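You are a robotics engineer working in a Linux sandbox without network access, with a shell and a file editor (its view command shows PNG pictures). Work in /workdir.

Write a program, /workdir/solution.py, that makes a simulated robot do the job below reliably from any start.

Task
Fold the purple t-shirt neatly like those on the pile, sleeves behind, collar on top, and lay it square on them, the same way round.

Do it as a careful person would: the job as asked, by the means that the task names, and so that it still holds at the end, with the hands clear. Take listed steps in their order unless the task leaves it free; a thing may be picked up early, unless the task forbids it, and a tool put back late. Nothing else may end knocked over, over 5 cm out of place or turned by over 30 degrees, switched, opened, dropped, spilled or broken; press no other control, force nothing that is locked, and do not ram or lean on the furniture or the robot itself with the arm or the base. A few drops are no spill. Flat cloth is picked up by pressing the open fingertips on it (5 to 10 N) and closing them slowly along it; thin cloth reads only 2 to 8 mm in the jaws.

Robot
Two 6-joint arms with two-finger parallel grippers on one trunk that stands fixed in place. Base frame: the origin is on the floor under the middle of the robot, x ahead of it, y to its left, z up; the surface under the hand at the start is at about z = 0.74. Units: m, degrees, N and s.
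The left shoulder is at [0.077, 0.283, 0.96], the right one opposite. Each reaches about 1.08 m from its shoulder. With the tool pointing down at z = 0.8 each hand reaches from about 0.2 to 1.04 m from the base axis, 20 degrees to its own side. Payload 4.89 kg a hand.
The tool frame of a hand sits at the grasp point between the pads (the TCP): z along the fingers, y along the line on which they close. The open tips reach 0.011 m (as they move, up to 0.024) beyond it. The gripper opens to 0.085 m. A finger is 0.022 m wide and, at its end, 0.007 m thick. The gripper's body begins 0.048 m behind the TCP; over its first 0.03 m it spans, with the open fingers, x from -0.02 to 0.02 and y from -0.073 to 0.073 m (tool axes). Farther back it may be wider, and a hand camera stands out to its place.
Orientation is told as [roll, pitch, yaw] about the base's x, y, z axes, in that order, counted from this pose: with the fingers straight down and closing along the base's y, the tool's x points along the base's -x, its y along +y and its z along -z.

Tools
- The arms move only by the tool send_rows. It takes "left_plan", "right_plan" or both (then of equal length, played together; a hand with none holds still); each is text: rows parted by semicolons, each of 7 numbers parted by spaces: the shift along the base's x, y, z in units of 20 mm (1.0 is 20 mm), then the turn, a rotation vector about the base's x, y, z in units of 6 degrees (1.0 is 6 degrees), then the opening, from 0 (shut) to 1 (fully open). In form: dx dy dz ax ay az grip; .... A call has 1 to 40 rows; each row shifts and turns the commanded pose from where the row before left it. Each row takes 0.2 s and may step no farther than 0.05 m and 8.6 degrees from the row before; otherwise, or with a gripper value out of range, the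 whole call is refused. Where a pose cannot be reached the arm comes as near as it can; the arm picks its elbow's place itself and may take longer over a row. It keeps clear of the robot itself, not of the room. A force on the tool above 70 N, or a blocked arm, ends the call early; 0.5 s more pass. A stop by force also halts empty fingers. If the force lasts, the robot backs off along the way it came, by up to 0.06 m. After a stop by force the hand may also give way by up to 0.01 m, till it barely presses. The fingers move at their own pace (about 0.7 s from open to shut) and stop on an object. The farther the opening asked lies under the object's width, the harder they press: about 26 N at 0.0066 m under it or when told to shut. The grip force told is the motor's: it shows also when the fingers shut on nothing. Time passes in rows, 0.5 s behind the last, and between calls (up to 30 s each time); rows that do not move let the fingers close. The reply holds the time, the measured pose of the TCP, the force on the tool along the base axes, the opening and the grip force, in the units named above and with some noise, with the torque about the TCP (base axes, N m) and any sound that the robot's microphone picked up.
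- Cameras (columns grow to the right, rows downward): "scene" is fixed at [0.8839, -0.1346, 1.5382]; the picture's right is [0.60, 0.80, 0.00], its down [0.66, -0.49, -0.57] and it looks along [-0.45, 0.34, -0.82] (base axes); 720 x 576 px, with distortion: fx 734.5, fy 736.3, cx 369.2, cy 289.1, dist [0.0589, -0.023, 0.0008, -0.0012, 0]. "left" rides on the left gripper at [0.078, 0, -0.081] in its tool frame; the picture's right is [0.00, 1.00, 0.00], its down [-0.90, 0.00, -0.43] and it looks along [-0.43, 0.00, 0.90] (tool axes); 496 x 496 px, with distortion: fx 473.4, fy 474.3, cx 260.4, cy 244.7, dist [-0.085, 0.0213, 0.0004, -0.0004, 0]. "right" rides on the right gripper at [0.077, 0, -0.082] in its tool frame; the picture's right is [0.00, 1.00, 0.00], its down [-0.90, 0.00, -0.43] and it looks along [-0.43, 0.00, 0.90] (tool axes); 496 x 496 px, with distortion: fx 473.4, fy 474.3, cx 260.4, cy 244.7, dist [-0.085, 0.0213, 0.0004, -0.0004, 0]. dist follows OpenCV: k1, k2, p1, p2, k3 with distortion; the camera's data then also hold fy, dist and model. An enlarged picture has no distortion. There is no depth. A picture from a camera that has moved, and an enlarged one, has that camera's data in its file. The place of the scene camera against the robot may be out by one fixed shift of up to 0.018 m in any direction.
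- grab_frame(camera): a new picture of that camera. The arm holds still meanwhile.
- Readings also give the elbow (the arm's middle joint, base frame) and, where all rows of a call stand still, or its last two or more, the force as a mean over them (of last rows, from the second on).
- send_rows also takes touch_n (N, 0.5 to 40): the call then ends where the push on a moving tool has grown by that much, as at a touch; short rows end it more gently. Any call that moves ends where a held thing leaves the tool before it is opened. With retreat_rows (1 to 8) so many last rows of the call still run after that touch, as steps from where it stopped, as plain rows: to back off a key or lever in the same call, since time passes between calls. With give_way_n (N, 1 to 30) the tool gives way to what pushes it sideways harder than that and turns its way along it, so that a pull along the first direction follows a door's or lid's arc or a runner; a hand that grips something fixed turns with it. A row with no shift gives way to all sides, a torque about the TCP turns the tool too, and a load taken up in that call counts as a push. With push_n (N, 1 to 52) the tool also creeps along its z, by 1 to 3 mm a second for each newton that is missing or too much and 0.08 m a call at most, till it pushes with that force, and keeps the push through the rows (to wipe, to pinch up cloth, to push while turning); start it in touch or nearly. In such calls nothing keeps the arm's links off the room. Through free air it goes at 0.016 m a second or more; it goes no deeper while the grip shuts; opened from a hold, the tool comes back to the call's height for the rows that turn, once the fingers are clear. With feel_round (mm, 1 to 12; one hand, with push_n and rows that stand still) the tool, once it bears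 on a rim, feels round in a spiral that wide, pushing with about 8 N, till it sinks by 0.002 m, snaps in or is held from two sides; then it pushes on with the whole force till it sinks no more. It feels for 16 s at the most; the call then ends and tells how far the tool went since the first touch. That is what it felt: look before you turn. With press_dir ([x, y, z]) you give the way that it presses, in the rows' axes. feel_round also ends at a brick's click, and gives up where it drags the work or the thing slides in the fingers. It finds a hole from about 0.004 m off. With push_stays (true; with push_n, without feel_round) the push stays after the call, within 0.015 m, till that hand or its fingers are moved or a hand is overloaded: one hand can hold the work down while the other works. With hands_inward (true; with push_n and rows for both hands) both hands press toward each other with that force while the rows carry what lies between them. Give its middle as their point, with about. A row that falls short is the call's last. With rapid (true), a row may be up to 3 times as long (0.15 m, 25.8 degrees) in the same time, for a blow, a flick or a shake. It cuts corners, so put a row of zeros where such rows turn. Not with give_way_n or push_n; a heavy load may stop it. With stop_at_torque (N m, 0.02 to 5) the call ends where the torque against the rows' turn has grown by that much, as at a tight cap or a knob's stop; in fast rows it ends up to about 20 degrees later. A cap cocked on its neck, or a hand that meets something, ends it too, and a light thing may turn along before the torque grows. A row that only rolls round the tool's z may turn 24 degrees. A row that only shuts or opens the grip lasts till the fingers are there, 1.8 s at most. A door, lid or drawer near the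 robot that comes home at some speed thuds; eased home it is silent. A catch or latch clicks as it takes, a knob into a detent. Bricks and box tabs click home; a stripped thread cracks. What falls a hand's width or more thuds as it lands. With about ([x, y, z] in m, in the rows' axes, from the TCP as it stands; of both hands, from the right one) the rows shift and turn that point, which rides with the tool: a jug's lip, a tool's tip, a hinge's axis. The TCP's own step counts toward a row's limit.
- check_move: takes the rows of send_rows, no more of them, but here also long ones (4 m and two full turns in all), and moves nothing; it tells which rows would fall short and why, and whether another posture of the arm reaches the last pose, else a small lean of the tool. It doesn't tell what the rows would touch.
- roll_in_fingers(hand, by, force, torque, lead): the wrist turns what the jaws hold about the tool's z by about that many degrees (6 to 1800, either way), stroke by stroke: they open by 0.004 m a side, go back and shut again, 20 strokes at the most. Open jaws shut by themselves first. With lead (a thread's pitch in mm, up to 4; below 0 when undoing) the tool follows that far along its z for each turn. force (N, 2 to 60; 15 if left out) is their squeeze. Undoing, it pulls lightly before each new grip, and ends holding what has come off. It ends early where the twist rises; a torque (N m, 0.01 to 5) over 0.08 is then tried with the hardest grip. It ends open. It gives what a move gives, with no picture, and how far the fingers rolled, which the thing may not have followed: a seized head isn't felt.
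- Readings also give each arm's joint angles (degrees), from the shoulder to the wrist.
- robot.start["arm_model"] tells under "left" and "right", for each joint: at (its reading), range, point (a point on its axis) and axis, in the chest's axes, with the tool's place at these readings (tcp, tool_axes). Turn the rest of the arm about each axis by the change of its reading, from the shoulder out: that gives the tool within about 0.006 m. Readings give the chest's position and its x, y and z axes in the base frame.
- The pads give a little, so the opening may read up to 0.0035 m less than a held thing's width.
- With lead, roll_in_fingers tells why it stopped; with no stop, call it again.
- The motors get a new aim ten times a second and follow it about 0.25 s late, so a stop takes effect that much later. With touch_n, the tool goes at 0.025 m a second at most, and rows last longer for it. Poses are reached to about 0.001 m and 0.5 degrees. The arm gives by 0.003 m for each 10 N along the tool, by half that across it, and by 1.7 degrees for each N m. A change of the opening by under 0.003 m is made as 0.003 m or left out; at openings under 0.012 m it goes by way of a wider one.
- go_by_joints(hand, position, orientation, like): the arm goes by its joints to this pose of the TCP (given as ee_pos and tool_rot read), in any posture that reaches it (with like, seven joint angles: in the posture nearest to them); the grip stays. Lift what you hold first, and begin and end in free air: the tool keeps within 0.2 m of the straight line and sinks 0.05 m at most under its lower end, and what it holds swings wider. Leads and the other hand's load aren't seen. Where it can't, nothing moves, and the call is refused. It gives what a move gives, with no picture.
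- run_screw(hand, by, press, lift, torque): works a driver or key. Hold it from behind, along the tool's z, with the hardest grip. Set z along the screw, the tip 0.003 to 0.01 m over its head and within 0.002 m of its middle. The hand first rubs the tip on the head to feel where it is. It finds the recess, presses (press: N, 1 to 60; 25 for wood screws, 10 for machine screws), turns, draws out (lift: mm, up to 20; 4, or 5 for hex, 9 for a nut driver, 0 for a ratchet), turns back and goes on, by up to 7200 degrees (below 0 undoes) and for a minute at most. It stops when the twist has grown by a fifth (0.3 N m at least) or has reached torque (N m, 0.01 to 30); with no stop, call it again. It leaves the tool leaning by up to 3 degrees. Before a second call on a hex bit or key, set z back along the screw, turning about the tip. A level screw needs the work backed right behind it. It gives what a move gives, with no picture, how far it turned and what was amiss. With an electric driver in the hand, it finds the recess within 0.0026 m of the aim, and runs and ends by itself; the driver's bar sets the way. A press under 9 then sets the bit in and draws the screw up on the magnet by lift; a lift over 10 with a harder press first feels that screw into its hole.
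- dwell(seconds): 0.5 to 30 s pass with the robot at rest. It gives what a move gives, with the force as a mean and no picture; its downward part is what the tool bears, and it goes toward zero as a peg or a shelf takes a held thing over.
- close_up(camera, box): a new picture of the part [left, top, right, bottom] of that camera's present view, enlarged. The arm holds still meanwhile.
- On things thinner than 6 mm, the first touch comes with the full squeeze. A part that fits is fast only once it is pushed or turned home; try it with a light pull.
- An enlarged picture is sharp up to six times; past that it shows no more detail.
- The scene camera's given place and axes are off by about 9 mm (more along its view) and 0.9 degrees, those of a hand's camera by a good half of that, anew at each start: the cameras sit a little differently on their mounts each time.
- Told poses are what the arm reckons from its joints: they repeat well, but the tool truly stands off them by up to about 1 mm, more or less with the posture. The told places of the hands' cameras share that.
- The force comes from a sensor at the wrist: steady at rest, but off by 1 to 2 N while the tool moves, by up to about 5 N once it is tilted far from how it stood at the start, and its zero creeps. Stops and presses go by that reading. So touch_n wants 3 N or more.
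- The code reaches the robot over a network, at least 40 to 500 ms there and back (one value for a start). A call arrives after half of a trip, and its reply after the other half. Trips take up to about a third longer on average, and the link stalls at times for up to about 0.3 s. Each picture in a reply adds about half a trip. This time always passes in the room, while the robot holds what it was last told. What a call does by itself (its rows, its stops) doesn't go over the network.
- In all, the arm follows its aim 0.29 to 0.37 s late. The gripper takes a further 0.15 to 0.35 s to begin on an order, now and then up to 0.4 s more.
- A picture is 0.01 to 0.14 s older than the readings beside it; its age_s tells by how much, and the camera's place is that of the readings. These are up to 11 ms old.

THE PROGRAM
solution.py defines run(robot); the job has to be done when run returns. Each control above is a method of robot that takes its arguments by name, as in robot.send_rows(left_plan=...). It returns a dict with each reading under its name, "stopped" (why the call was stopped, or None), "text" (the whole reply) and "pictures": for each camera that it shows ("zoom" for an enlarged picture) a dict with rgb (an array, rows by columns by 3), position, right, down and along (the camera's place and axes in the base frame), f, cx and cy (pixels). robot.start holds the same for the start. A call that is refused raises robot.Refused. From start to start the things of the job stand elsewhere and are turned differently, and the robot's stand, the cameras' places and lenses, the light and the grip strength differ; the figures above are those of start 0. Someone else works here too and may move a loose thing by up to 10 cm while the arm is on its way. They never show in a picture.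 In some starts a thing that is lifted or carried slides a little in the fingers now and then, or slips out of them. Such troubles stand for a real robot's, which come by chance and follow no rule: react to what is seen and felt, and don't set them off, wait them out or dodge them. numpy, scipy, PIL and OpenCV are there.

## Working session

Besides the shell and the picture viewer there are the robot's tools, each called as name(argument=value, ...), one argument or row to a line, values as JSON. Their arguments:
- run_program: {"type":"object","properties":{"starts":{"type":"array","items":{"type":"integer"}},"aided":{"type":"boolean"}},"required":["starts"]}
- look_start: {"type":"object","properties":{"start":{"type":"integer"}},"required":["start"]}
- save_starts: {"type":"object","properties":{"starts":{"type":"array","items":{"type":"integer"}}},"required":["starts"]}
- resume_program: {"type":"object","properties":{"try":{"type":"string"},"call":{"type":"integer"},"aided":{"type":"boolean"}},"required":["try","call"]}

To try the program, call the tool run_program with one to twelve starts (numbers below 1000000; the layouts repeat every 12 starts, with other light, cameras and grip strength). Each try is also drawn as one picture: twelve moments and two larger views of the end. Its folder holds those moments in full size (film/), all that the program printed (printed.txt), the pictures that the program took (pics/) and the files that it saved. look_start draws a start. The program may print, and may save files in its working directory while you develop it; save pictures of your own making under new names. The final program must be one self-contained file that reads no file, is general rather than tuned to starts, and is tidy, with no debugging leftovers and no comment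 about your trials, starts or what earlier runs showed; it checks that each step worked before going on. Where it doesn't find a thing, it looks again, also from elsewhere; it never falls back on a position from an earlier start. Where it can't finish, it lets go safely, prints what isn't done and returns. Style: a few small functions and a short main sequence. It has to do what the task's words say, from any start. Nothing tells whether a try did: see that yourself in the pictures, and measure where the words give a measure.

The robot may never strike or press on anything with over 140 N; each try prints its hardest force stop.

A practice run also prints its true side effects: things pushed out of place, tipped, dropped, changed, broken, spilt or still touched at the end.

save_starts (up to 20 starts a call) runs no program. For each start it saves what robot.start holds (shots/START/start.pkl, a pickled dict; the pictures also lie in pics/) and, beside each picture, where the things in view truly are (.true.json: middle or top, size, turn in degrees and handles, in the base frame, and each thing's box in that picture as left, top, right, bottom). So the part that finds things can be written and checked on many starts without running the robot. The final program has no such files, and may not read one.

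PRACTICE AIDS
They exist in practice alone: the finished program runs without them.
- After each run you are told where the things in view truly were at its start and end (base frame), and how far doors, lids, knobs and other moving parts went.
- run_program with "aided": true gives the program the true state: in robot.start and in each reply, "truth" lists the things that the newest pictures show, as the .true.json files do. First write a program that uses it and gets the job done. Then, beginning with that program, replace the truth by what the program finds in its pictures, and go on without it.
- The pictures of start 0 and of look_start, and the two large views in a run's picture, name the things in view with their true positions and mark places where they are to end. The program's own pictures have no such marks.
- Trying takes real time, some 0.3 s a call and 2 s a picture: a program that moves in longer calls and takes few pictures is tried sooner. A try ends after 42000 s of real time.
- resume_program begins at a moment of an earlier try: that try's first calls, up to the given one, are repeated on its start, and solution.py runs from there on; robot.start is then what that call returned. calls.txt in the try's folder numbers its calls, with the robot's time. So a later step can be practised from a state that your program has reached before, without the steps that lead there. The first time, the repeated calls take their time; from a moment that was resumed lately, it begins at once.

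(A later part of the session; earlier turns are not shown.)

```bash
cd /workdir/dev; cat p2_vision.py
```

```text
# ------------------------------------------------------------------ cameras

CELL = 0.001                        # maps of the table: rows run along x, columns along y
ORIGIN = np.array([0.1, -1.15])
MAP_SHAPE = (1150, 1950)

View = namedtuple("View", "rgb seen purple")


def places(cells):
    return ORIGIN + CELL * np.asarray(cells, float)


def cells(points):
    return np.clip(np.round((np.asarray(points) - ORIGIN) / CELL).astype(int), 0, np.array(MAP_SHAPE) - 1)


def grown(mask, margin):
    return cv2.distanceTransform(np.uint8(~mask), cv2.DIST_L2, 3) <= margin / CELL


def filled(polygon):
    return cv2.fillPoly(np.zeros(MAP_SHAPE, np.uint8), [np.int32(cells(polygon)[:, ::-1])], 1) > 0


def axes(picture):
    return np.array([picture["right"], picture["down"], picture["along"]])


def lens(picture):
    matrix = [[picture["f"], 0, picture["cx"]], [0, picture["fy"], picture["cy"]], [0, 0, 1]]
    return np.array(matrix), np.asarray(picture["dist"], float)


def corrected(picture, error):
    """The picture with its camera shifted and turned in its own axes."""
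    right, down, along = Rotation.from_rotvec(error[3:]).as_matrix() @ axes(picture)
    return dict(picture, position=picture["position"] + error[:3] @ axes(picture), right=right, down=down, along=along)


def finger_mask(picture, hand_pose, width):
    """The pixels that the fingers leave free."""
    free = np.zeros(picture["rgb"].shape[:2], np.uint8)
    free[2:-2, 2:-2] = 255
    tip = TIPS + 0.003 - 0.013 * (width / STROKE) ** 2
    for side in (-1, 1):
        box = [(x, side * (width / 2 + y), -z) for x in (-0.014, 0.014)
               for y, z in ((-0.003, tip), (0.014, tip), (-0.003, -0.03), (0.05, -0.02))]
        rays = (turn_of(hand_pose).apply(box) + tcp_of(hand_pose) - picture["position"]) @ axes(picture).T
        pixels = (rays / rays[:, 2:]) @ lens(picture)[0][:2].T
        cv2.fillConvexPoly(free, cv2.convexHull(np.int32(pixels)), 0)
    return free


def top_view(picture, height):
    """The picture as a map of the level plane at this height."""
    to_ray = axes(picture) @ np.column_stack([(0, CELL, 0), (CELL, 0, 0), np.append(ORIGIN, height) - picture["position"]])
    u, v = cv2.initUndistortRectifyMap(*lens(picture), None, np.linalg.inv(to_ray), MAP_SHAPE[::-1], cv2.CV_32FC1)
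    red, green, blue = cv2.split(np.log(cv2.GaussianBlur(np.float32(picture["rgb"]), (0, 0), 0.8) + 6))
    magenta = red + blue - 2 * green
    magenta -= np.percentile(magenta[(picture["free"] > 0) & (green >= np.percentile(green[picture["free"] > 0], 70))], 30)
    purple = np.float32((magenta > 0.2) & (blue > red - 0.25))
    seen = cv2.remap(picture["free"], u, v, cv2.INTER_LINEAR) == 255
    return View(cv2.remap(picture["rgb"], u, v, cv2.INTER_CUBIC), seen, seen & (cv2.remap(purple, u, v, cv2.INTER_LINEAR) > 0.5))


def mosaic(pictures, height):
    """One map from several pictures; the earlier ones count where they overlap."""
    rgb, seen, purple = top_view(pictures[0], height)
    for picture in pictures[1:]:
        view = top_view(picture, height)
        new, shared = view.seen & ~seen, view.seen & seen
        gain = (rgb[shared].sum() + 1) / (view.rgb[shared].sum() + 1)
        rgb[new], seen[new], purple[new] = np.minimum(view.rgb[new] * gain, 255), True, view.purple[new]
    return View(rgb, seen, purple)


def features(picture):
    grey = cv2.GaussianBlur(cv2.cvtColor(picture["rgb"], cv2.COLOR_RGB2GRAY), (0, 0), 0.7)
    sift = cv2.SIFT_create(1500, contrastThreshold=0.02, enable_precise_upscale=True)
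    keys, descriptors = sift.detectAndCompute(cv2.createCLAHE(3, (4, 4)).apply(grey), picture["free"])
    rays = cv2.undistortPoints(np.array([[key.pt] for key in keys]), *lens(picture))[:, 0]
    return np.column_stack([rays, np.ones(len(rays))]), descriptors


def crossing(a, b, rays_a, rays_b):
    """By how much matched rays of two pictures miss each other, where, and how far off."""
    da, db, base = rays_a @ axes(a), rays_b @ axes(b), b["position"] - a["position"]
    normal = np.cross(da, db)
    size = np.linalg.norm(normal, axis=1)
    along_a, along_b = (np.sum(np.cross(base, d) * normal, axis=1) / size ** 2 for d in (db, da))
    return normal @ base / size, a["position"] + da * along_a[:, None], np.hypot(along_a, along_b)


def mounting_error(pictures):
    """The correction of a hand camera that makes its pictures agree, and how many matches bear it out."""
    found, pairs = [features(picture) for picture in pictures], []
    for i, j in itertools.combinations(range(len(pictures)), 2):
        matches = [(a.queryIdx, a.trainIdx) for a, b in cv2.BFMatcher().knnMatch(found[i][1], found[j][1], 2)
                   if a.distance < 0.8 * b.distance]
        if matches:
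            rays_a, rays_b = (found[k][0][index] for k, index in zip((i, j), np.transpose(matches)))
            miss, point, distance = crossing(pictures[i], pictures[j], rays_a, rays_b)
            good = (abs(miss) < 0.025) & (abs(point[:, 2] - TABLE - 0.03) < 0.09)
            pairs.append((i, j, rays_a[good], rays_b[good], pictures[i]["f"] / distance[good]))
    spread = np.repeat([0.004, 0.008], 3)

    def misses(x):
        moved = [corrected(picture, x * spread) for picture in pictures]
        return np.concatenate([crossing(moved[i], moved[j], a, b)[0] * scale for i, j, a, b, scale in pairs] + [x / 2])

    fit = least_squares(misses, least_squares(misses, np.zeros(6), loss="soft_l1").x, loss="cauchy", f_scale=0.5)
    return fit.x * spread, np.sum(abs(fit.fun) < 1)


# ------------------------------------------------------------------ shapes on the table

class Frame(namedtuple("Frame", "origin axis")):
    """Coordinates on the table: along a shirt toward its collar, and to the left of that."""

    def world(self, local):
        return self.origin + np.asarray(local) @ [self.axis, left_of(self.axis)]

    def local(self, world):
        return (np.asarray(world) - self.origin) @ np.transpose([self.axis, left_of(self.axis)])


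class Pile(namedtuple("Pile", "frame length width")):
    def outline(self):
        return self.frame.world(np.array([(-1, -1), (-1, 1), (1, 1), (1, -1)]) * (self.length / 2, self.width / 2))


def blobs(mask, least):
    """The connected parts of a mask with at least this area, the largest first."""
    _, labels, stats, _ = cv2.connectedComponentsWithStats(np.uint8(mask))
    areas = stats[:, cv2.CC_STAT_AREA] * CELL ** 2
    return [labels == i for i in np.argsort(-areas) if i and areas[i] >= least]


def solid(mask):
    """The mask without specks and holes."""
    mask = cv2.morphologyEx(np.uint8(mask), cv2.MORPH_OPEN, np.ones((3, 3), np.uint8))
    outlines = cv2.findContours(mask, cv2.RETR_EXTERNAL, cv2.CHAIN_APPROX_NONE)[0]
    return cv2.drawContours(np.zeros_like(mask), [c for c in outlines if len(c) > 150], -1, 1, -1) > 0


def points_of(mask):
    return places(np.argwhere(mask))


def outline(mask):
    """The rim of a blob, counterclockwise, a point every 2 mm."""
    rim = max(cv2.findContours(np.uint8(mask), cv2.RETR_EXTERNAL, cv2.CHAIN_APPROX_NONE)[0], key=len)
    rim = gaussian_filter1d(places(rim[:, 0, ::-1]), 2, axis=0, mode="wrap")
    rim = rim if cv2.contourArea(np.float32(rim), oriented=True) > 0 else rim[::-1]
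    run = np.append(0, np.cumsum(np.linalg.norm(np.diff(rim, axis=0), axis=1)))
    return np.column_stack([np.interp(np.arange(0, run[-1], 0.002), run, c) for c in rim.T])


def flowers(view, region):
    """The orange centres of the prints within a region."""
    red, green, blue = cv2.split(np.float32(view.rgb) + 6)
    orange = region & (red > 2 * blue) & (green > 1.4 * blue)
    return [points_of(blob).mean(axis=0) for blob in blobs(orange, 0.00008)]


def print_on(view, cloth):
    """The white print on a piece of cloth."""
    _, green, blue = cv2.split(cv2.GaussianBlur(np.float32(view.rgb), (0, 0), 1.5) + 6)
    return (green / blue > 1.13 * np.median((green / blue)[cloth & view.purple])) & ~grown(~cloth, 0.006)


def petal_area(view, flower):
    """How much of a flower's petals shows."""
    return np.sum(print_on(view, solid(view.purple)) & grown(filled([flower]), 0.052)) * CELL ** 2


def box_around(points, axis, swing):
    """The tightest box around points whose length lies within `swing` degrees of `axis`."""
    best = None
    for angle in bearing(axis) + np.arange(-swing, swing + 0.1, 0.5):
        low, high = np.percentile(Frame(np.zeros(2), heading(angle)).local(points), [0.5, 99.5], axis=0)
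        if best is None or np.prod(high - low) < best[0]:
            best = np.prod(high - low), Frame(Frame(np.zeros(2), heading(angle)).world((low + high) / 2), heading(angle)), high - low
    return best[1], *best[2]


def chests(view, cloth):
    """A frame at each flower on the cloth, pointing away from the writing under it."""
    for flower in flowers(view, cloth):
        light = points_of(print_on(view, cloth & grown(filled([flower]), 0.12))) - flower
        script = light[abs(np.linalg.norm(light, axis=1) - 0.072) < 0.022]
        if len(script) >= 50:
            yield Frame(flower, -unit(script.mean(axis=0)))


def read_folded(cloth, frame):
    """The folded shirt around a chest's frame, as a Pile, and how well it fills its box."""
    points = points_of(cloth)[::7]
    for margin in (0.02, 0.008):
        local = frame.local(points)
        near = (abs(local[:, 0] - 0.03) < 0.115 + margin) & (abs(local[:, 1]) < 0.095 + margin)
        box, length, width = box_around(points[near], frame.axis, 12)
        frame = frame._replace(axis=box.axis)
    return Pile(box, length, width), near.sum() * 7 * CELL ** 2 / (length * width)


def table_edge(view, start, direction):
    """How far the table goes from a point, along the base's x or y: to the first sharp straight edge."""
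    level = np.log(cv2.GaussianBlur(np.float32(view.rgb).mean(axis=2), (0, 0), 1.5) + 6)
    level[~view.seen | grown(view.purple, 0.02)] = np.nan
    run = np.arange(0, 0.9, 0.002)
    grid = np.stack(np.meshgrid(run, np.arange(-0.2, 0.2, 0.004), indexing="ij"), axis=-1)
    rows, columns = np.moveaxis(cells(Frame(start, np.asarray(direction, float)).world(grid)), -1, 0)
    steps = level[rows[:-5], columns[:-5]] - level[rows[5:], columns[5:]]
    for distance, step, seen in zip(run, steps, view.seen[rows, columns]):
        step = step[~np.isnan(step)]
        if seen.mean() < 0.1 or len(step) > 20 and np.median(step) > 0.3:
            break
    return distance + 0.005


# ------------------------------------------------------------------ reading the loose shirt

LENGTH, HALF_WIDTH = 0.43, 0.155
HALF_SHAPE = [(0, HALF_WIDTH), (0.255, HALF_WIDTH), (0.25, 0.19), (0.335, 0.23), (0.39, 0.118), (LENGTH, 0.05), (0.415, 0.02)]
SHAPE = np.array(HALF_SHAPE + [(a, -b) for a, b in reversed(HALF_SHAPE)])
SAMPLES = points_of(filled(SHAPE + (0.5, 0)))[::37] - (0.5, 0)

Corner = namedtuple("Corner", "index place inward angle")
Lie = namedtuple("Lie", "frame hem span bluntness fit")


def bends(rim, reach):
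    """The inner angle at each point of a rim, between those that many points away, and the way that halves it."""
    back, ahead = (bearing((np.roll(rim, shift, axis=0) - rim).T) for shift in (reach, -reach))
    angle = (back - ahead) % 360
    return angle, heading(ahead + angle / 2).T


def corners(rim):
    """The convex corners of a rim."""
    angle, inward = bends(rim, 14)
    sharpest = np.min([np.roll(angle, shift) for shift in range(-12, 13)], axis=0)
    return [Corner(i, rim[i], inward[i], angle[i]) for i in np.flatnonzero((angle == sharpest) & (angle < 152))]


def stitching(view, rim):
    """For each point of a rim, how clearly a thin dark line runs beside it as on a hem."""
    grey = np.log(np.float32(view.rgb).mean(axis=2) + 6)
    along = np.roll(rim, -5, axis=0) - np.roll(rim, 5, axis=0)
    inward = left_of(along.T).T / np.linalg.norm(along, axis=1)[:, None]
    depths = np.arange(0.005, 0.0285, 0.001)
    rows, columns = np.moveaxis(np.float32((rim[:, None] + depths[:, None] * inward[:, None] - ORIGIN) / CELL), -1, 0)
    band = gaussian_filter1d(cv2.remap(grey, columns, rows, cv2.INTER_LINEAR), 4, axis=0, mode="wrap")
    dips = np.minimum(band[:, :-8], band[:, 8:]) - band[:, 4:-4]
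    return np.clip(dips[:, 2:-3].max(axis=1) / 0.05, 0, 1)


def stitched_edge(view, rim):
    """The two corners between which a crumpled shirt shows a straight piece of hem, if it does."""
    stitches, found = stitching(view, rim), []
    for a, b in itertools.permutations(corners(rim), 2):
        count, span = (b.index - a.index) % len(rim), np.linalg.norm(a.place - b.place)
        if 0.18 < span < 0.34 and count * 0.002 < 1.1 * span:
            found.append((np.roll(stitches, -a.index)[:count].mean(), [a, b]))
    score, pair = max(found, key=lambda item: item[0], default=(0, None))
    return pair if score > 0.68 else None


def best_fit(shirt, centre, axis):
    """The frame along this axis in which the flat shape agrees best with the shirt, and their overlap."""
    shifts = itertools.product(np.linspace(-0.03, 0.03, 5), np.linspace(-0.015, 0.015, 3))
    frames = [Frame(Frame(centre, axis).world(shift - SAMPLES.mean(axis=0)), axis) for shift in shifts]
    shared = [shirt[tuple(cells(frame.world(SAMPLES)).T)].sum() for frame in frames]
    return frames[np.argmax(shared)], max(shared) / (np.count_nonzero(shirt) / 37 + len(SAMPLES) - max(shared))


def read_lie(view, shirt):
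    """How the shirt lies, judged by its outline and the hem's stitching; None while it is too crumpled."""
    rim, centre = outline(shirt), points_of(shirt).mean(axis=0)
    stitches, found = stitching(view, rim), []
    frames, fits = zip(*(best_fit(shirt, centre, heading(angle)) for angle in range(0, 360, 5)))
    for frame, fit, peak in zip(frames, fits, maximum_filter1d(fits, 9, mode="wrap")):
        a, b = (np.argmax(frame.local(rim) @ (-1, 0.8 * side)) for side in (1, -1))
        span = np.linalg.norm(rim[a] - rim[b])
        if fit == peak > 0.6 and 0.17 < span < 0.34:
            score = fit + 0.35 * np.roll(stitches, -a)[:(b - a) % len(rim)].mean()
            found.append((score, Lie(frame, rim[[a, b]], span, bends(rim, 25)[0][[a, b]].max(), fit)))
    score, lie = max(found, key=lambda item: item[0], default=(0, None))
    return lie if score > 0.87 else None
```

```bash
cd /workdir/dev; cat p3_task.py
```

```text
# ------------------------------------------------------------------ looking

PARK = {hand: pose((0.42, 0.42 * SIDE[hand]), 1.13, 0, 1) for hand in HANDS}


def view_pose(hand, target, height, back, yaw):
    """The pose from which a hand's camera looks at a place on the table."""
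    target = np.append(target, TABLE)
    eye = target + np.append(-back * heading(yaw), height)
    while True:
        sight = target - eye
        tilt = np.degrees(np.arctan(sight[:2] / -sight[2])) - 25.5 * heading(yaw)
        p = pose(eye, eye[2], yaw, 1, tilt)
        p[:3] -= turn_of(p).apply((-0.078, 0, 0.081 + TIPS))
        if arm_span(hand, p) < REACH:
            return p
        eye = eye + 0.01 * unit(SHOULDER[hand] + (0.2, 0, 0.3) - eye)


class Cameras:
    """Takes pictures with the hand cameras, corrected for the way they sit on their mounts."""

    def __init__(self, arms):
        self.arms, self.error = arms, dict.fromkeys(HANDS, np.zeros(6))

    def grab(self, hand):
        picture = self.arms.robot.grab_frame(camera=hand)["pictures"][hand]
        free = finger_mask(picture, self.arms.at(hand), self.arms.readings[hand + "_gripper_width"])
        return corrected(dict(picture, free=free), self.error[hand])

    def look(self, target, hand=None, height=0.6, back=0.1, yaw=0):
        hand = hand or ("left" if target[1] > -0.08 else "right")
        poses = dict(PARK, **{hand: view_pose(hand, target, height, back, yaw)})
        if hand == "left" and target[1] < -0.08:
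            poses["right"] = pose((0.42, target[1] - 0.36), 1.13, 0, 1)
        self.arms.move({name: [p] for name, p in poses.items()})
        return self.grab(hand)

    def calibrate(self, target):
        for hand in HANDS:
            views = ((0.58, 0.05, 0), (0.36, 0.1, 55), (0.33, 0.22, 0), (0.36, 0.1, -55), (0.33, 0, 0))
            error, support = mounting_error([self.look(target, hand, *view) for view in views])
            if support > 60:
                self.error[hand] = self.error[hand] + error

    def survey(self, pictures, height, ignore=None):
        """A map from these pictures and from more of wherever purple cloth runs out of sight."""
        pictures = list(pictures)
        for _ in range(4):
            view = mosaic(pictures, height)
            cloth = solid(view.purple if ignore is None else view.purple & ~ignore)
            cut = blobs(cloth & grown(~view.seen, 0.004), 0.00003)
            if not cut:
                break
            pictures.append(self.look(points_of(cut[0]).mean(axis=0)))
        return mosaic(pictures, height)


class Table:
    """Knows where the pile and the free work space are, and finds the loose shirt."""

    def __init__(self, cameras):
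        self.cameras, self.pile, self.pile_top, self.loaded = cameras, None, TABLE + 0.03, False
        pictures = []
        for targets in ([(0.58, 0.28), (0.58, -0.28)], [(0.8, 0.1), (0.6, 0.55), (0.75, -0.5)]):
            pictures += [cameras.look(target, height=0.68, back=0.16) for target in targets]
            view = cameras.survey(pictures, self.pile_top)
            self.pile = self.pile_in(view)
            shirt = self.shirt_in(view) if self.pile else None
            if shirt is not None:
                break
        else:
            raise Mishap("the loose shirt and the pile were not both found")
        self.shirt_place = points_of(shirt).mean(axis=0)
        cameras.calibrate(self.shirt_place)
        _, self.pile_top, self.petals, _ = self.top_of_pile()
        self.find_pile()
        view = mosaic([cameras.look(target, height=0.68, back=0.16) for target in [(0.55, 0.28), (0.55, -0.1)]], TABLE)
        self.near = self.shirt_place[0] - table_edge(view, self.shirt_place, (-1, 0))
        self.left = self.shirt_place[1] + table_edge(view, self.shirt_place, (0, 1))
        note("table", self.pile, self.pile_top, self.near, self.left, self.site())

    @staticmethod
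    def pile_in(view):
        cloth = solid(view.purple)
        found = [read_folded(cloth, chest) for chest in chests(view, cloth)]
        pile, fill = max(found, key=lambda item: item[1], default=(None, 0))
        return pile if fill > 0.9 else None

    def pile_mask(self, margin):
        return grown(filled(self.pile.outline()), margin)

    def shirt_in(self, view):
        return next(iter(blobs(solid(view.purple & ~self.pile_mask(0.025)), 0.012)), None)

    def top_of_pile(self):
        """Place, height and area of the topmost flower at the pile, from two sights of it, and the picture from above."""
        for height in (0.45, 0.65):
            pictures = [self.cameras.look(self.pile.frame.origin, "right", height, back) for back in (0.22, 0.02)]
            views = [top_view(picture, self.pile_top) for picture in pictures]
            marks = [flowers(view, self.pile_mask(0.08) & solid(view.purple)) for view in views]
            if all(marks):
                break
        else:
            raise Mishap("no shirt shows its front on the pile")
        slopes = [(mark[0] - picture["position"][:2]) / (picture["position"][2] - self.pile_top)
                  for mark, picture in zip(marks, pictures)]
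        rise = (marks[0][0] - marks[1][0]) @ (slopes[0] - slopes[1]) / np.sum((slopes[0] - slopes[1]) ** 2)
        flower, top = marks[1][0] - rise * slopes[1], self.pile_top + rise
        return flower, top, petal_area(top_view(pictures[1], top), flower), pictures[1]

    def find_pile(self):
        """Measure the pile where it is now."""
        for height in (0.45, 0.65):
            picture = self.cameras.look(self.pile.frame.origin, "right", height, 0.02)
            pile = self.pile_in(top_view(picture, self.pile_top - 0.003))
            if pile:
                self.pile = pile
                return
        raise Mishap("the pile is not to be seen")

    def site(self):
        """Where the hem is to lie when the shirt is spread beside the pile, its collar toward the robot."""
        x = np.clip(0.82, self.near + 0.475, self.near + 0.57)
        rim = points_of(self.pile_mask(0.05))
        clear = np.max(rim[:, 1] + np.where(rim[:, 0] < x - 0.23, 0.22, HALF_WIDTH))
        return np.array([x, max(clear, min(max(0.04, x - 0.78), self.left - 0.24))])

    def run(self, angle=0):
        """The way along which the shirt is draped: straight ahead to the site, or across the free space."""
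        x, y = self.site()
        if angle:
            x, y = max(x, 0.82), min(y, self.left - 0.42)
        back, right = {0: (0.46, 0), 58: (0.435, 0.19), 72: (0.335, 0.23)}[angle]
        return Frame(np.array([x - back, y - right]), heading(angle))

    def find_shirt(self, height=0.005):
        """A map and the shirt's mask in it, which is None if the shirt has been laid on the pile."""
        for target in (self.shirt_place, self.site() + (-0.25, 0.15), self.site() + (-0.25, -0.3), self.pile.frame.origin):
            view = self.cameras.survey([self.cameras.look(target)], TABLE + height, self.pile_mask(0.045))
            shirt = self.shirt_in(view)
            if shirt is not None:
                self.shirt_place = points_of(shirt).mean(axis=0)
                return view, shirt
        if self.loaded:
            return view, None
        raise Mishap("the shirt is out of sight")


# ------------------------------------------------------------------ handling cloth

OPENING = 0.038     # with which the fingertips are set on thin cloth
HANG = TABLE + 0.45

Grasp = namedtuple("Grasp", "pose sweep")


def grasp_at(hand, xy, yaw, opening=OPENING):
    """Fingertips on the table, leaning and turned as far as the reach needs, but so that both stay level."""
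    for turn in sorted(range(-60, 61, 10), key=abs):
        for tilt in sorted(range(-36, 37, 2), key=abs):
            p = pose(xy, TABLE + 0.011 * abs(np.sin(np.radians(tilt))), yaw + turn, opening / STROKE, tilt * heading(yaw + turn))
            if arm_span(hand, raised(p, 0.03)) < REACH:
                return Grasp(p, np.zeros(3))
    raise Mishap("the cloth is out of reach")


def edge_grasp(hand, edge, inward, about_yaw, bite=0.021, opening=OPENING, slant=0):
    """One finger stays on the cloth, `bite` from its edge; the other sweeps the edge up against it."""
    yaw = about_yaw + (bearing(inward) - about_yaw) % 180 - 90
    half, rise = opening / 2 * heading(slant)
    p = grasp_at(hand, edge + (bite - half) * inward, yaw, opening).pose
    p[4:6] += slant * inward
    return Grasp(raised(p, rise), np.append((half - 0.004) * inward, -rise))


def closing(start, sweep, steps):
    """Poses that wait for the push and then shut the jaws; the hand follows late and sinks on, as the jaws lag."""
    poses = []
    for row in range(2 - steps, steps + 5):
        shut, moved = np.clip(row / steps, 0, 1), max(0, (row - 1) / steps)
        poses.append(start + [*min(moved, 1) * sweep[:2], moved * sweep[2], 0.8 * (row % 2), 0, 0, -shut * start[6]])
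    return poses


def pinch(arms, grasps, push=7):
    """Press the open fingertips on the cloth and close them slowly along it; a hand that misses bites deeper."""
    arms.move({hand: [raised(grasp.pose, 0.06)] for hand, grasp in grasps.items()})
    steps = 7 + round(max(-grasp.sweep[2] for grasp in grasps.values()) / 0.0022)
    for deeper in (0, 0.5):
        arms.move({hand: [raised(shifted(grasp.pose, deeper * grasp.sweep[:2]), z) for z in (0.03, 0.007)]
                   for hand, grasp in grasps.items()})
        arms.move({hand: closing(arms.at(hand), grasp.sweep, steps) for hand, grasp in grasps.items()}, push_n=push)
        grasps = {hand: grasp for hand, grasp in grasps.items() if not arms.holds(hand)}
        if not grasps:
            return
        note("missed", list(grasps))
        arms.move({hand: [gripping(raised(arms.at(hand), 0.03), grasp.pose[6])] for hand, grasp in grasps.items()})
    raise Mishap("the fingers did not catch the cloth")


def can_follow(arms, grasps, paths):
    return arms.can({hand: [raised(grasp.pose, 0.06), grasp.pose] + paths[hand] for hand, grasp in grasps.items()})


def check_hold(arms, hands):
    if not all(arms.holds(hand) for hand in hands):
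        raise Mishap("the cloth has slipped from the fingers")


def let_go(arms, wipes):
    """Open the hands and wipe the edges that stood in their jaws down flat, along the given ways."""
    check_hold(arms, wipes)
    paths = {}
    for hand, wipe in wipes.items():
        opened = shifted(gripping(arms.at(hand), 0.3), 0.011 * unit(wipe))
        wiped = shifted(opened, wipe)
        paths[hand] = [opened, opened, wiped, raised(wiped, 0.02), raised(wiped, 0.04)]
    arms.move(paths, 0.022)
    with suppress(Mishap):
        arms.move({hand: [raised(arms.at(hand), 0.12)] for hand in wipes})


def open_and_park(arms):
    """Open the hands and take them away, the farther one first, since the other may be under its arm."""
    arms.move({hand: [gripping(raised(arms.at(hand), z), 0.5) for z in (0, 0, 0.02)] for hand in HANDS})
    for hand in sorted(HANDS, key=lambda hand: -arms.at(hand)[0]):
        with suppress(Mishap):
            arms.move({hand: [raised(arms.at(hand), max(0, 0.95 - arms.at(hand)[2])), PARK[hand]]})


def put_down(arms, table):
    """Lay down what hangs from the hands, in place if it has hardly left the table, else on the free space."""
    held = [hand for hand in HANDS if arms.holds(hand) and arms.at(hand)[2] > TABLE + 0.04]
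    places, paths = [arms.at(hand)[:2] for hand in held], {}
    in_place = all(arms.at(hand)[2] < TABLE + 0.2 and not table.pile_mask(0.03)[tuple(cells(arms.at(hand)[:2]))] for hand in held)
    for hand in held:
        here, across = arms.at(hand), SIDE[hand] * np.linalg.norm(places[0] - places[-1]) / 2
        yaw = here[3] - hand_line(places) if len(held) == 2 else 0
        drape = [pose(table.site() + (along, across), z, yaw, 0) for along, z in ((-0.4, HANG), (-0.04, TABLE + 0.03))]
        paths[hand] = [raised(here, TABLE + 0.03 - here[2])] if in_place else [raised(here, max(0, HANG - 0.1 - here[2])), *drape]
    with suppress(Mishap):
        if len(held) == 1 and not in_place:
            free, = set(HANDS) - set(held)
            arms.move({free: [gripping(raised(arms.at(free), z), 0.5) for z in (0, 0.04)] + [PARK[free]]})
        if held:
            arms.move(paths)
    if not in_place:
        table.shirt_place = table.site() - (0.22, 0)
    with suppress(Mishap):
        open_and_park(arms)


# ------------------------------------------------------------------ spreading

Hold = namedtuple("Hold", "kind places run flips")


def hand_line(places):
    """By how much the line from the right hand's place to the left one's is turned from the base's y."""
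    return (bearing(places[0] - places[1]) + 90) % 360 - 180


def drape_plan(hold, width=None):
    """The grasps of a hold, and the hands' paths from there: six poses up to where the shirt hangs, three down."""
    run, yaw, gap = hold.run, hand_line(hold.places), np.linalg.norm(hold.places[0] - hold.places[1])
    turn = -90 * np.copysign(1, yaw + bearing(run.axis)) if hold.flips else 0
    end = 0.46 + 0.085 * run.axis[1]    # across the table there is room to drag tucked corners out
    stations = [(*run.world((along, 0)), z, bearing(run.axis), width or min(gap, 0.38) - 0.015)
                for along, z in ((0.12, HANG), (0, HANG - 0.015), (0.4, TABLE + 0.036), (end, TABLE + 0.011))]
    stations[:1] = np.linspace((*np.mean(hold.places, axis=0), TABLE + 0.1, yaw, gap - 0.005), stations[0], 6)
    grasps = {hand: edge_grasp(hand, place - 0.011 * heading(yaw), heading(yaw), yaw + turn) if hold.flips else grasp_at(hand, place, yaw)
              for hand, place in zip(HANDS, hold.places)}
    return grasps, {hand: [pose((x, y) + SIDE[hand] * apart / 2 * heading(angle + 90), z, angle + turn, 0)
                           for x, y, z, angle, apart in stations] for hand in HANDS}


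def can_take(arms, table, hold):
    """Whether the hands can pinch the places of a hold and go through with it."""
    on_table = all(x > table.near + 0.012 and y < table.left - 0.012 for x, y in hold.places)
    if on_table and abs(hand_line(hold.places)) < 130 and np.linalg.norm(hold.places[0] - hold.places[1]) > 0.16:
        with suppress(Mishap):
            return can_follow(arms, *drape_plan(hold))
    return False


def lay_out(arms, table, hold):
    """Lift the shirt by two places, stretch it between the hands and drape it along a run on the table."""
    grasps, paths = drape_plan(hold)
    pinch(arms, grasps)
    arms.move({hand: path[:6] for hand, path in paths.items()})
    arms.move({hand: path[5:6] for hand, path in drape_plan(hold, 0.4)[1].items()}, touch_n=3)
    check_hold(arms, HANDS)
    width = np.linalg.norm(arms.at("left")[:2] - arms.at("right")[:2]) - 0.002
    arms.move({hand: path[6:] for hand, path in drape_plan(hold, width)[1].items()})
    let_go(arms, {hand: hold.run.world((0.03, 0) if hold.flips else (0.005, 0.03 * SIDE[hand])) - hold.run.origin for hand in HANDS})
< truncated lines 299-344 >
...   open_and_park(arms)
    grasp = grasp_at(hand, place, 0)
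    pinch(arms, {hand: grasp._replace(pose=raised(grasp.pose, level - TABLE))})
    arms.move({hand: [raised(arms.at(hand), 0.25)]})
    put_down(arms, table)


def lies_flat(view, shirt, lie):
    """Whether the shirt lies open on its face, at full length, with its collar toward the robot."""
    length = np.ptp(lie.frame.local(outline(shirt))[:, 0])
    is_open = lie.fit > 0.87 and lie.span > 0.265 and lie.bluntness < 116 and length > 0.424
    return is_open and lie.frame.axis[0] < -0.96 and not face_up(view, shirt)


def spread(arms, table):
    """Drape the shirt until it lies flat; returns its frame and mask."""
    last, failures = None, 0
    for attempt in range(ROUNDS):
        view, shirt = table.find_shirt()
        try:
            if shirt is None:
                note("offpile", attempt)
                drag_out(arms, table, table.pile.frame.world((0.07 - 0.05 * (failures % 3), 0)), table.pile_top + 0.02)
                continue
            lie = read_lie(view, shirt)
            if lie and lies_flat(view, shirt, lie):
                note("spread", attempt, lie, view, shirt, None)
                table.loaded = False
                return shirt_frame(shirt, lie.frame), shirt
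            holds = (hold for hold in holds_on(table, view, shirt, lie, last) if can_take(arms, table, hold))
            hold = next(itertools.islice(holds, failures // 2, None), None)
            note("spread", attempt, lie, view, shirt, hold or "drag")
            if hold:
                lay_out(arms, table, hold)
            else:
                inner = points_of(shirt & ~grown(~shirt, 0.018))
                drag_out(arms, table, inner[np.argmin(np.linalg.norm(inner - table.site() + (0.25, 0), axis=1))], TABLE + 0.01)
            last, failures = hold, 0
        except Mishap as mishap:
            note("mishap", mishap)
            put_down(arms, table)
            failures += 1
    raise Mishap("the shirt did not come to lie flat")


# ------------------------------------------------------------------ folding

def collar_of(shirt, frame):
    """The middle between the collar's two tips or, if they don't both show, that of the shirt's top."""
    points = frame.local(points_of(shirt))
    top = points[points[:, 0] > points[:, 0].max() - 0.03]
    tips = [tip for tip in frame.local([corner.place for corner in corners(outline(shirt))]) if tip[0] > top[:, 0].min() - 0.01]
    middles = [(a + b) / 2 for a, b in itertools.combinations(tips, 2) if 0.08 < abs(a[1] - b[1]) < 0.12]
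    return frame.world(max(middles, key=lambda middle: middle[0], default=top.mean(axis=0)))


def shirt_frame(shirt, frame):
    """The frame from the middle of the hem through the middles of the body and the collar."""
    points = points_of(shirt)[::3]
    waist = points[abs(frame.local(points)[:, 0] - 0.11) < 0.08].mean(axis=0)
    frame = Frame(waist, unit(collar_of(shirt, frame) - waist))
    return Frame(frame.world((np.percentile(frame.local(points)[:, 0], 0.6), 0)), frame.axis)


def edge_at(local, across, share):
    """Where cloth ends along the shirt (share near 0: the hem's end, near 100: the collar's) at a place across it."""
    along = local[abs(local[:, 1] - across) < 0.011, 0]
    if len(along) < 100:
        raise Mishap("the shirt is folded too narrow")
    return np.percentile(along, share)


def arch(start, goal):
    """Poses that carry cloth from a pose over to a point, in a low arch."""
    way = np.concatenate([goal - start[:3], np.zeros(4)])
    return [raised(gripping(start, 0) + way * (1 - np.cos(turn)) / 2, 0.36 * np.linalg.norm(way[:2]) * np.sin(turn))
            for turn in np.linspace(0, np.pi, 11)[1:]]


def turn_over(arms, grasps, goals):
    """Pinch the cloth, carry it over to the goals and wipe it down there."""
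    pinch(arms, grasps)
    arms.move({hand: arch(arms.at(hand), goal) for hand, goal in goals.items()})
    let_go(arms, dict.fromkeys(HANDS, 0.03 * unit(goals["right"][:2] - grasps["right"].pose[:2])))


def side_plan(frame, edges, side, half_width):
    """The grasps on one side's edge, and the goals that mirror them in the crease."""
    if side > 0:
        slant, short, height = (0, 0), (0.008, 0.02), (0.016, 0.016)
    else:   # the second sleeve comes to lie on the first, and the left arm passes over the right one
        slant, short, height = (10, 0), (0.018, 0.033), (0.016, 0.034)
    grasps, goals = {}, {}
    for i, (hand, (along, across)) in enumerate(zip(HANDS, edges)):
        grasps[hand] = edge_grasp(hand, frame.world((along, side * across)), -side * left_of(frame.axis), 0, slant=slant[i])
        goals[hand] = np.append(frame.world((along, side * (2 * half_width - across + short[i]))), TABLE + height[i])
    lean = np.clip(1.5 * grasps["left"].pose[4], 0, 34)     # keeps the right wrist under the left forearm
    grasps["right"].pose[[2, 4]] += 0.011 * heading(lean)[1], lean
    return grasps, goals


def fold_side(arms, frame, shirt, side, half_width):
    """Fold one side onto the back: the left hand takes the hem's corner, the right one the sleeve, as far out as it can."""
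    rim = frame.local(outline(shirt)) * (1, side)
    corner = rim[np.argmax(np.where(abs(rim[:, 0] - 0.018) < 0.004, rim[:, 1], -1))]
    along, across = rim[np.argmax(np.where(rim[:, 0] > 0.285, rim @ (0.15, 1), -1))]
    for farthest in (0.25, 0.2, 0.17):
        grasps, goals = side_plan(frame, [corner, (along - 0.012, min(across, farthest))], side, half_width)
        if can_follow(arms, grasps, {hand: arch(grasps[hand].pose, goals[hand]) for hand in HANDS}):
            note("side", side, corner, np.array([along - 0.012, min(across, farthest)]), goals["left"][:2], goals["right"][:2], frame)
            return turn_over(arms, grasps, goals)
    raise Mishap("the hands cannot both reach the shirt's side")


def fold_hem(arms, frame, shirt, length):
    """Fold the lower half onto the back of the upper one."""
    local = frame.local(points_of(shirt))
    top = np.percentile(local[:, 0], 99.9)
    low, high = (np.percentile(local[abs(local[:, 0] - top + below) < 0.02, 1], [99, 1]).mean() for below in (0.39, 0.07))
    across = {hand: -0.068 * SIDE[hand] for hand in HANDS}
    hem = {hand: edge_at(local, low + across[hand], 0.7) for hand in HANDS}
    grasps = {hand: edge_grasp(hand, frame.world((hem[hand], low + across[hand])), frame.axis, -90 * SIDE[hand]) for hand in HANDS}
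    along = 2 * (top - length) - (hem["left"] + hem["right"]) / 2 - 0.035
    goals = {hand: np.append(frame.world((along, high + across[hand])), TABLE + 0.022) for hand in HANDS}
    note("hem", top, low, high, hem, goals, frame)
    turn_over(arms, grasps, goals)


def measure(shirt, frame, lengths, widths):
    """The box around the folded shirt, which has to be of about these sizes and to fill it."""
    box, length, width = box_around(points_of(shirt)[::5], frame.axis, 16)
    fill = shirt.sum() * CELL ** 2 / (length * width)
    note("measure", np.round([length, width, fill, bearing(box.axis)], 3), box.local(collar_of(shirt, box)).round(3))
    if not (lengths[0] < length < lengths[1] and widths[0] < width < widths[1] and fill > 0.9):
        raise Mishap("a fold is not neat")
    return Pile(box, length, width)


def fold(arms, table, frame, shirt):
    """Fold the sides in and the hem up; returns the folded shirt's box and mask."""
    length, width = table.pile.length + 0.025, table.pile.width + 0.001
    for side in (1, -1):
        fold_side(arms, frame, shirt, side, width / 2)
        shirt = table.find_shirt(0.008)[1]
    strip = measure(shirt, frame, (0.39, 0.46), (width - 0.02, width + 0.028))
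    fold_hem(arms, strip.frame, shirt, length)
    shirt = table.find_shirt(0.012)[1]
    return measure(shirt, strip.frame, (length - 0.03, length + 0.012), (width - 0.016, width + 0.03)), shirt


# ------------------------------------------------------------------ stacking

def carry_plan(hand, table, folded, shirt, slant, trail):
    """A hand's grasp through all layers at a shoulder, and its path up and onto the pile."""
    box, pile = folded.frame, table.pile.frame
    across = SIDE[hand] * (folded.width / 2 - 0.019)
    edge = edge_at(box.local(points_of(shirt)), -across, 99)
    bite = 0.063
    hang = edge - bite + folded.length / 2
    lean = leaned(hand, pose(pile.world((hang - folded.length / 2, across)), table.pile_top + 0.03, 0, 0))[4:6] @ left_of(pile.axis)
    turn = 90 * SIDE[hand] * (1 if abs(lean) > 20 else -1)
    grasp = edge_grasp(hand, box.world((edge, -across)), -box.axis, turn, bite, (bite + 0.012) / heading(slant)[0], slant)
    grasp.pose[[2, 4, 5]] += 0.011 * abs(heading(lean)[1]), *-lean * left_of(box.axis)
    up = [(0.3 * hang, 0.5 * hang), (0.55 * hang, hang + 0.01), (0.7 * hang, hang + 0.085)]
    down = [(-0.02, hang + 0.05, 1), (-0.02, hang, 1), (0.03, hang - 0.02, 1), (0.5 * hang + 0.01, 0.65 * hang + 0.01, 0.5),
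            (0.8 * hang + 0.005, 0.3 * hang + 0.015, 0), (hang + 0.008, 0.03, 0)]
    path = [pose(box.world((edge - bite - along, -across)), TABLE + z, grasp.pose[3], 0, -lean * left_of(box.axis)) for along, z in up]
    path += [pose(pile.world((along - folded.length / 2 - 0.008, across - 0.003)), table.pile_top + z, bearing(pile.axis) + turn, 0,
                  lean * left_of(pile.axis) - share * trail * pile.axis) for along, z, share in down]
    return grasp, path


def carry_plans(arms, table, folded, shirt):
    """The grasps and paths of both hands, with the fingers slanted as far as the robot's own body lets them."""
    for slant, trail in itertools.product((26, 20), (0, 32, 42)):
        plans = zip(*(carry_plan(hand, table, folded, shirt, slant, trail) for hand in HANDS))
        grasps, paths = (dict(zip(HANDS, part)) for part in plans)
        if can_follow(arms, grasps, paths):
            note("stack", (slant, trail), grasps)
            return grasps, paths
    raise Mishap("the hands cannot both reach the pile")


def all_layers_held(arms, table, box):
    """With the collar's end lifted, both jaws have to be filled, and no camera on the outside may see a layer left lying."""
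    for hand in HANDS:
        cloth = Frame(arms.at(hand)[:2], box.axis).local(points_of(top_view(table.cameras.grab(hand), TABLE).purple))
        left_lying = np.sum((abs(cloth[:, 0] - 0.07) < 0.038) & (abs(cloth[:, 1]) < 0.18)) * CELL ** 2
        outside = SIDE[hand] * arms.at(hand)[3] < 0
        note("layers", hand, round(left_lying * 1e6), arms.readings[hand + "_gripper_width"] * 1000)
        if outside and left_lying > 0.0002 or arms.readings[hand + "_gripper_width"] < 0.003:
            return False
    return True


def lift(arms, table, folded, shirt):
    """Take up the collar's end with all its layers, else put it back and try again; returns the hands' paths from there."""
    for _ in range(3):
        grasps, paths = carry_plans(arms, table, folded, shirt)
        pinch(arms, grasps, push=10)
        arms.move({hand: path[:1] for hand, path in paths.items()})
        note("lift")
        if all_layers_held(arms, table, folded.frame):
            return {hand: path[1:] for hand, path in paths.items()}
        arms.move({hand: [pose(grasp.pose[:2] + grasp.sweep[:2] + 0.008 * folded.frame.axis, TABLE + 0.025, grasp.pose[3], 0, paths[hand][0][4:6])]
                   for hand, grasp in grasps.items()}, 0.025)
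        let_go(arms, dict.fromkeys(HANDS, 0.07 * folded.frame.axis))
        note("back")
        shirt = table.find_shirt(0.012)[1]
        folded = measure(shirt, folded.frame, (folded.length - 0.02, folded.length + 0.02), (folded.width - 0.015, folded.width + 0.015))
    raise Mishap("the fingers did not take all layers")


def stack(arms, table, folded, shirt):
    """Lift the folded shirt by its shoulders, which turns it face up, and drape it on the pile."""
    table.find_pile()
    paths = lift(arms, table, folded, shirt)
    table.loaded = True
    arms.move({hand: path[:3] for hand, path in paths.items()})
    check_hold(arms, HANDS)
    note("over")
    arms.move({hand: path[3:] for hand, path in paths.items()}, 0.025)
    let_go(arms, dict.fromkeys(HANDS, 0.07 * table.pile.frame.axis))


def stroke(arms, table, flower):
    """Press the open fingertips on the chest and draw it a little toward the collar."""
    axis = table.pile.frame.axis
    start = pose(flower + AHEAD * axis, table.pile_top + 0.016, bearing(axis), 1)
    arms.move({"right": [raised(start, 0.08), start]})
    arms.move({"right": [shifted(start, along * axis) for along in np.clip(np.arange(-9, 7) * 0.004, 0, 0.016)]}, push_n=4)
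    arms.move({"right": [raised(arms.at("right"), 0.08)]})


def finish(arms, table):
    """Smooth the shirt on the pile while it is creased or short; then it has to lie square, with its print in place."""
    pile = table.pile
    half = np.array([pile.length, pile.width]) / 2
    for strokes_left in (3, 2, 1, 0):
        note("done")
        flower, top, petals, picture = table.top_of_pile()
        cloth = max(blobs(solid(top_view(picture, table.pile_top + 0.02).purple), 0.001), key=lambda blob: np.sum(blob & table.pile_mask(0)))
        local, showing = pile.frame.local(points_of(cloth)), petals / table.petals
        overhang, (along, across) = local[:, 0].max() - half[0], pile.frame.local(flower)
        fill = cloth.sum() * CELL ** 2 / np.prod(box_around(points_of(cloth)[::5], pile.frame.axis, 12)[1:])
        note("final", np.round([along, across, top - table.pile_top, showing, overhang, fill], 3), local.min(axis=0).round(3), local.max(axis=0).round(3))
        if not strokes_left or top < table.pile_top + 0.012 or overhang > (0.005 if showing > 0.86 else 0.018):
            break
        stroke(arms, table, flower)
    if not (abs(along + 0.026) < 0.02 and abs(across) < 0.022 and 0.012 < top - table.pile_top < 0.048 and showing > 0.8):
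        raise Mishap("the shirt does not lie smooth and square on the pile")
    if fill < 0.955 or np.any(local.min(axis=0) < -half - (0.022, 0.028)) or np.any(local.max(axis=0) > half + (0.033, 0.027)):
        raise Mishap("the shirt sticks out over the edge of the pile")


def fold_onto_pile(arms, table):
    """Do the job, and begin it anew from wherever the shirt lies if a step fails."""
    for tries_left in reversed(range(TRIES)):
        try:
            frame, shirt = spread(arms, table)
            folded, shirt = fold(arms, table, frame, shirt)
            stack(arms, table, folded, shirt)
            return finish(arms, table)
        except Mishap as mishap:
            note("mishap", mishap)
            put_down(arms, table)
            if not tries_left:
                raise


def run(robot):
    arms = Arms(robot)
    try:
        fold_onto_pile(arms, Table(Cameras(arms)))
    except Mishap as mishap:
        print(f"Not done: the shirt does not lie neatly folded on the pile ({mishap}).")
    with suppress(Mishap):
        open_and_park(arms)
```

```bash
cd /workdir/dev; sed -n 295,350p p3_task.py; cat build.sh; cat hooks.py; cat var7.py var8.py
```

```text
    check_hold(arms, HANDS)
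    width = np.linalg.norm(arms.at("left")[:2] - arms.at("right")[:2]) - 0.002
    arms.move({hand: path[6:] for hand, path in drape_plan(hold, width)[1].items()})
    let_go(arms, {hand: hold.run.world((0.03, 0) if hold.flips else (0.005, 0.03 * SIDE[hand])) - hold.run.origin for hand in HANDS})
    table.shirt_place = np.mean([path[-1][:2] for path in paths.values()], axis=0) - 0.2 * hold.run.axis


def face_up(view, shirt):
    return np.sum(shirt & ~view.purple & ~grown(~shirt, 0.01)) * CELL ** 2 > 0.0008


def in_order(places):
    """Two places in the order of the hands that are to take them."""
    return sorted(places, key=lambda place: -bearing(place + (0.6, 0)))


def shoulder_holds(table, rim, chest, tolerance):
    """Holds on the shoulders, if the rim runs near enough to where the chest's frame puts them."""
    distances = np.linalg.norm(rim - chest.world([[(0.11, 0.11)], [(0.11, -0.11)]]), axis=2)
    places = in_order(rim[distances.argmin(axis=1)] - 0.022 * chest.axis)
    return [Hold("shoulders", places, table.run(angle), False) for angle in (72, 0) if distances.min(axis=1).max() < tolerance]


def tip_holds(table, rim, last):
    """Holds on two sharp corners far apart, other than the two that were let go last."""
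    pairs = [pair for pair in itertools.combinations(corners(rim), 2) if np.linalg.norm(pair[0].place - pair[1].place) < 0.38
             and not (last and all(last.run.local(tip.place)[0] > 0.4 for tip in pair))]
    pairs.sort(key=lambda pair: 0.001 * (pair[0].angle + pair[1].angle) - np.linalg.norm(pair[0].place - pair[1].place))
    return [Hold("tips", in_order([tip.place + 0.021 * tip.inward for tip in pair]), table.run(angle), False)
            for pair in pairs for angle in (58, 0)]


def holds_on(table, view, shirt, lie, last):
    """Ways to lift the shirt, the most useful first, and of another kind than the last hold where that can be."""
    rim, up = outline(shirt), face_up(view, shirt)
    found = [hold for chest in chests(view, shirt) for hold in shoulder_holds(table, rim, chest, 0.03)]
    if lie:
        hem = lie.hem + [0.011 * (lie.frame.axis - side * left_of(lie.frame.axis)) for side in (1, -1)]
        chest = Frame(lie.frame.world((0.29, 0)), lie.frame.axis)
        found = [Hold("hem", hem[::1 if up else -1], table.run(), up)] + found + shoulder_holds(table, rim, chest, 0.1)
    elif edge := stitched_edge(view, rim):
        ends = [tip.place + 0.016 * tip.inward for tip in edge]
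        found += [Hold("edge", ends[::1 if flips else -1], table.run(), flips) for flips in (up, not up)]
    return [hold for hold in found if not last or hold.kind != last.kind] + tip_holds(table, rim, last)


def drag_out(arms, table, place, level):
    """Lift the shirt with one hand and drape it on the free space."""
    hand = "left" if place[1] > 0.05 else "right"
    open_and_park(arms)
    grasp = grasp_at(hand, place, 0)
    pinch(arms, {hand: grasp._replace(pose=raised(grasp.pose, level - TABLE))})
    arms.move({hand: [raised(arms.at(hand), 0.25)]})
    put_down(arms, table)


#!/bin/sh
# build.sh [extra dev files...]
cd /workdir/dev
{ cat p1_motion.py; printf '\n\n'; cat p2_vision.py p3_task.py; for f in "$@"; do cat $f; done; } > ../solution.py
python3 -m py_compile ../solution.py; rm -rf ../__pycache__


# ---- dev hooks
import re, os, json, time, traceback
K = int(os.getcwd().split("start")[-1]) if "start" in os.getcwd() else 0
LOG = open("log.txt", "a")
STAGE, PREFIX = ["init"], [""]
def note(*a):
    if a[0] == "spread":
        _, n, lie, view, shirt, hold = a
        a = ("spread", n, "[%s%s]" % ("%.3f %.3f %.3f %d" % (lie.fit, lie.span, np.ptp(lie.frame.local(outline(shirt))[:, 0]), bearing(lie.frame.axis)) if lie else "-", " UP" * bool(face_up(view, shirt))),
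             "flat" if hold is None else hold if hold == "drag" else hold.kind + str(round(bearing(hold.run.axis))) + "F" * bool(hold.flips), hold)
    if a[0] not in ("measure", "final", "layers"): STAGE[0] = PREFIX[0] + str(a[0]) + (str(a[1]) if len(a) > 1 and isinstance(a[1], int) else "")
    print("##", re.sub(r"(\.\d{3})\d+", r"\1", " ".join(" ".join(str(x) for x in a).split())).replace("array", "").replace("np.float64", ""), file=LOG, flush=True)
class Spy:
    def __init__(s, robot):
        s.robot, s.start, s.n, s.t0, s.Refused = robot, robot.start, 0, time.time(), robot.Refused
        s.truth = None; s.st = dict(robot.start)
    def __getattr__(s, name):
        def call(**kw):
            r = getattr(s.robot, name)(**kw); s.n += 1
            if name == "check_move":
                if "fall short" in r["text"]: print(f"[{s.n} check]", re.findall(r"\(row [^;]*", r["text"]), file=LOG, flush=True)
                return r
            s.st.update(r); st = s.st
            if name == "grab_frame":
                cam = kw["camera"]; pic = r["pictures"][cam]; tag = f"v{s.n:03d}_{STAGE[0]}_{cam}"
                t = [t for t in (r.get("truth") or []) if t.get("name") == "purple t-shirt"]
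                extra = {"truth": r.get("truth")}
                if cam != "scene":
                    extra.update(hand_pose=ARMS[0].at(cam).tolist(), width=st[cam + "_gripper_width"], error=CAMS[0].error[cam].tolist())
                cv2.imwrite(tag + ".png", pic["rgb"][:, :, ::-1])
                json.dump({**{k: (v.tolist() if hasattr(v, "tolist") else v) for k, v in pic.items() if k != "rgb"}, **extra}, open(tag + ".json", "w"))
                print(f"[{s.n} {tag}]", t and {k: t[0].get(k) for k in ("own_corners", "neck", "lies_open", "top_z")}, file=LOG, flush=True)
            else:
                n = len((kw.get("left_plan") or kw.get("right_plan") or "").split(";"))
                print(f"[{s.n} {name[:4]}{n} t={st['clock']} real={time.time()-s.t0:.0f}]", *[f"{h[0]}: {np.round(st[h+'_ee_pos'],3).tolist()} {np.round(st[h+'_tool_rot']).astype(int).tolist()} F={st[h+'_wrist_force']} w={st[h+'_gripper_width']}" for h in HANDS if h + "_plan" in kw], r.get("stopped") or "", file=LOG, flush=True)
            return r
        return call
ARMS, CAMS, TABLES = [], [], []
_t = Table.__init__
def _ti(self, c): TABLES.append(self); _t(self, c)
Table.__init__ = _ti
_a, _c, _run = Arms.__init__, Cameras.__init__, run
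def _ai(self, robot): _a(self, robot); ARMS.append(self)
def _ci(self, arms): _c(self, arms); CAMS.append(self)
Arms.__init__, Cameras.__init__ = _ai, _ci
def run(robot):
    try:
        _run(Spy(robot))
    except Exception:
        traceback.print_exc(file=LOG); LOG.flush(); print(traceback.format_exc()[-300:])


TRIES, ROUNDS = 1, 6
_note = note
def note(*a):
    _note(*a)
    if a[0] in ("over", "missed"):
        for cam in HANDS: ARMS[0].robot.grab_frame(camera=cam)
_job = fold_onto_pile
def fold_onto_pile(arms, table):
    with suppress(Mishap):
        _job(arms, table)
    if table.loaded:
        table.cameras.look(table.pile.frame.origin, "right", 0.27, 0.18, 70)


TRIES, ROUNDS = 1, 6
AHEAD = 0.075 if K % 2 else 0.05
_note = note
def note(*a):
    _note(*a)
    if a[0] in ("over", "missed"):
        for cam in HANDS: ARMS[0].robot.grab_frame(camera=cam)
_stroke = stroke
def stroke(arms, table, flower):
    note("stroke", AHEAD)
    _stroke(arms, table, flower)
_job = fold_onto_pile
def fold_onto_pile(arms, table):
    global AHEAD
    with suppress(Mishap):
        _job(arms, table)
    if table.loaded:
        for AHEAD in (AHEAD, 0.125 - AHEAD):
            note("extra"); flower = table.top_of_pile()[0]
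            stroke(arms, table, flower)
        note("extra"); table.top_of_pile()
```

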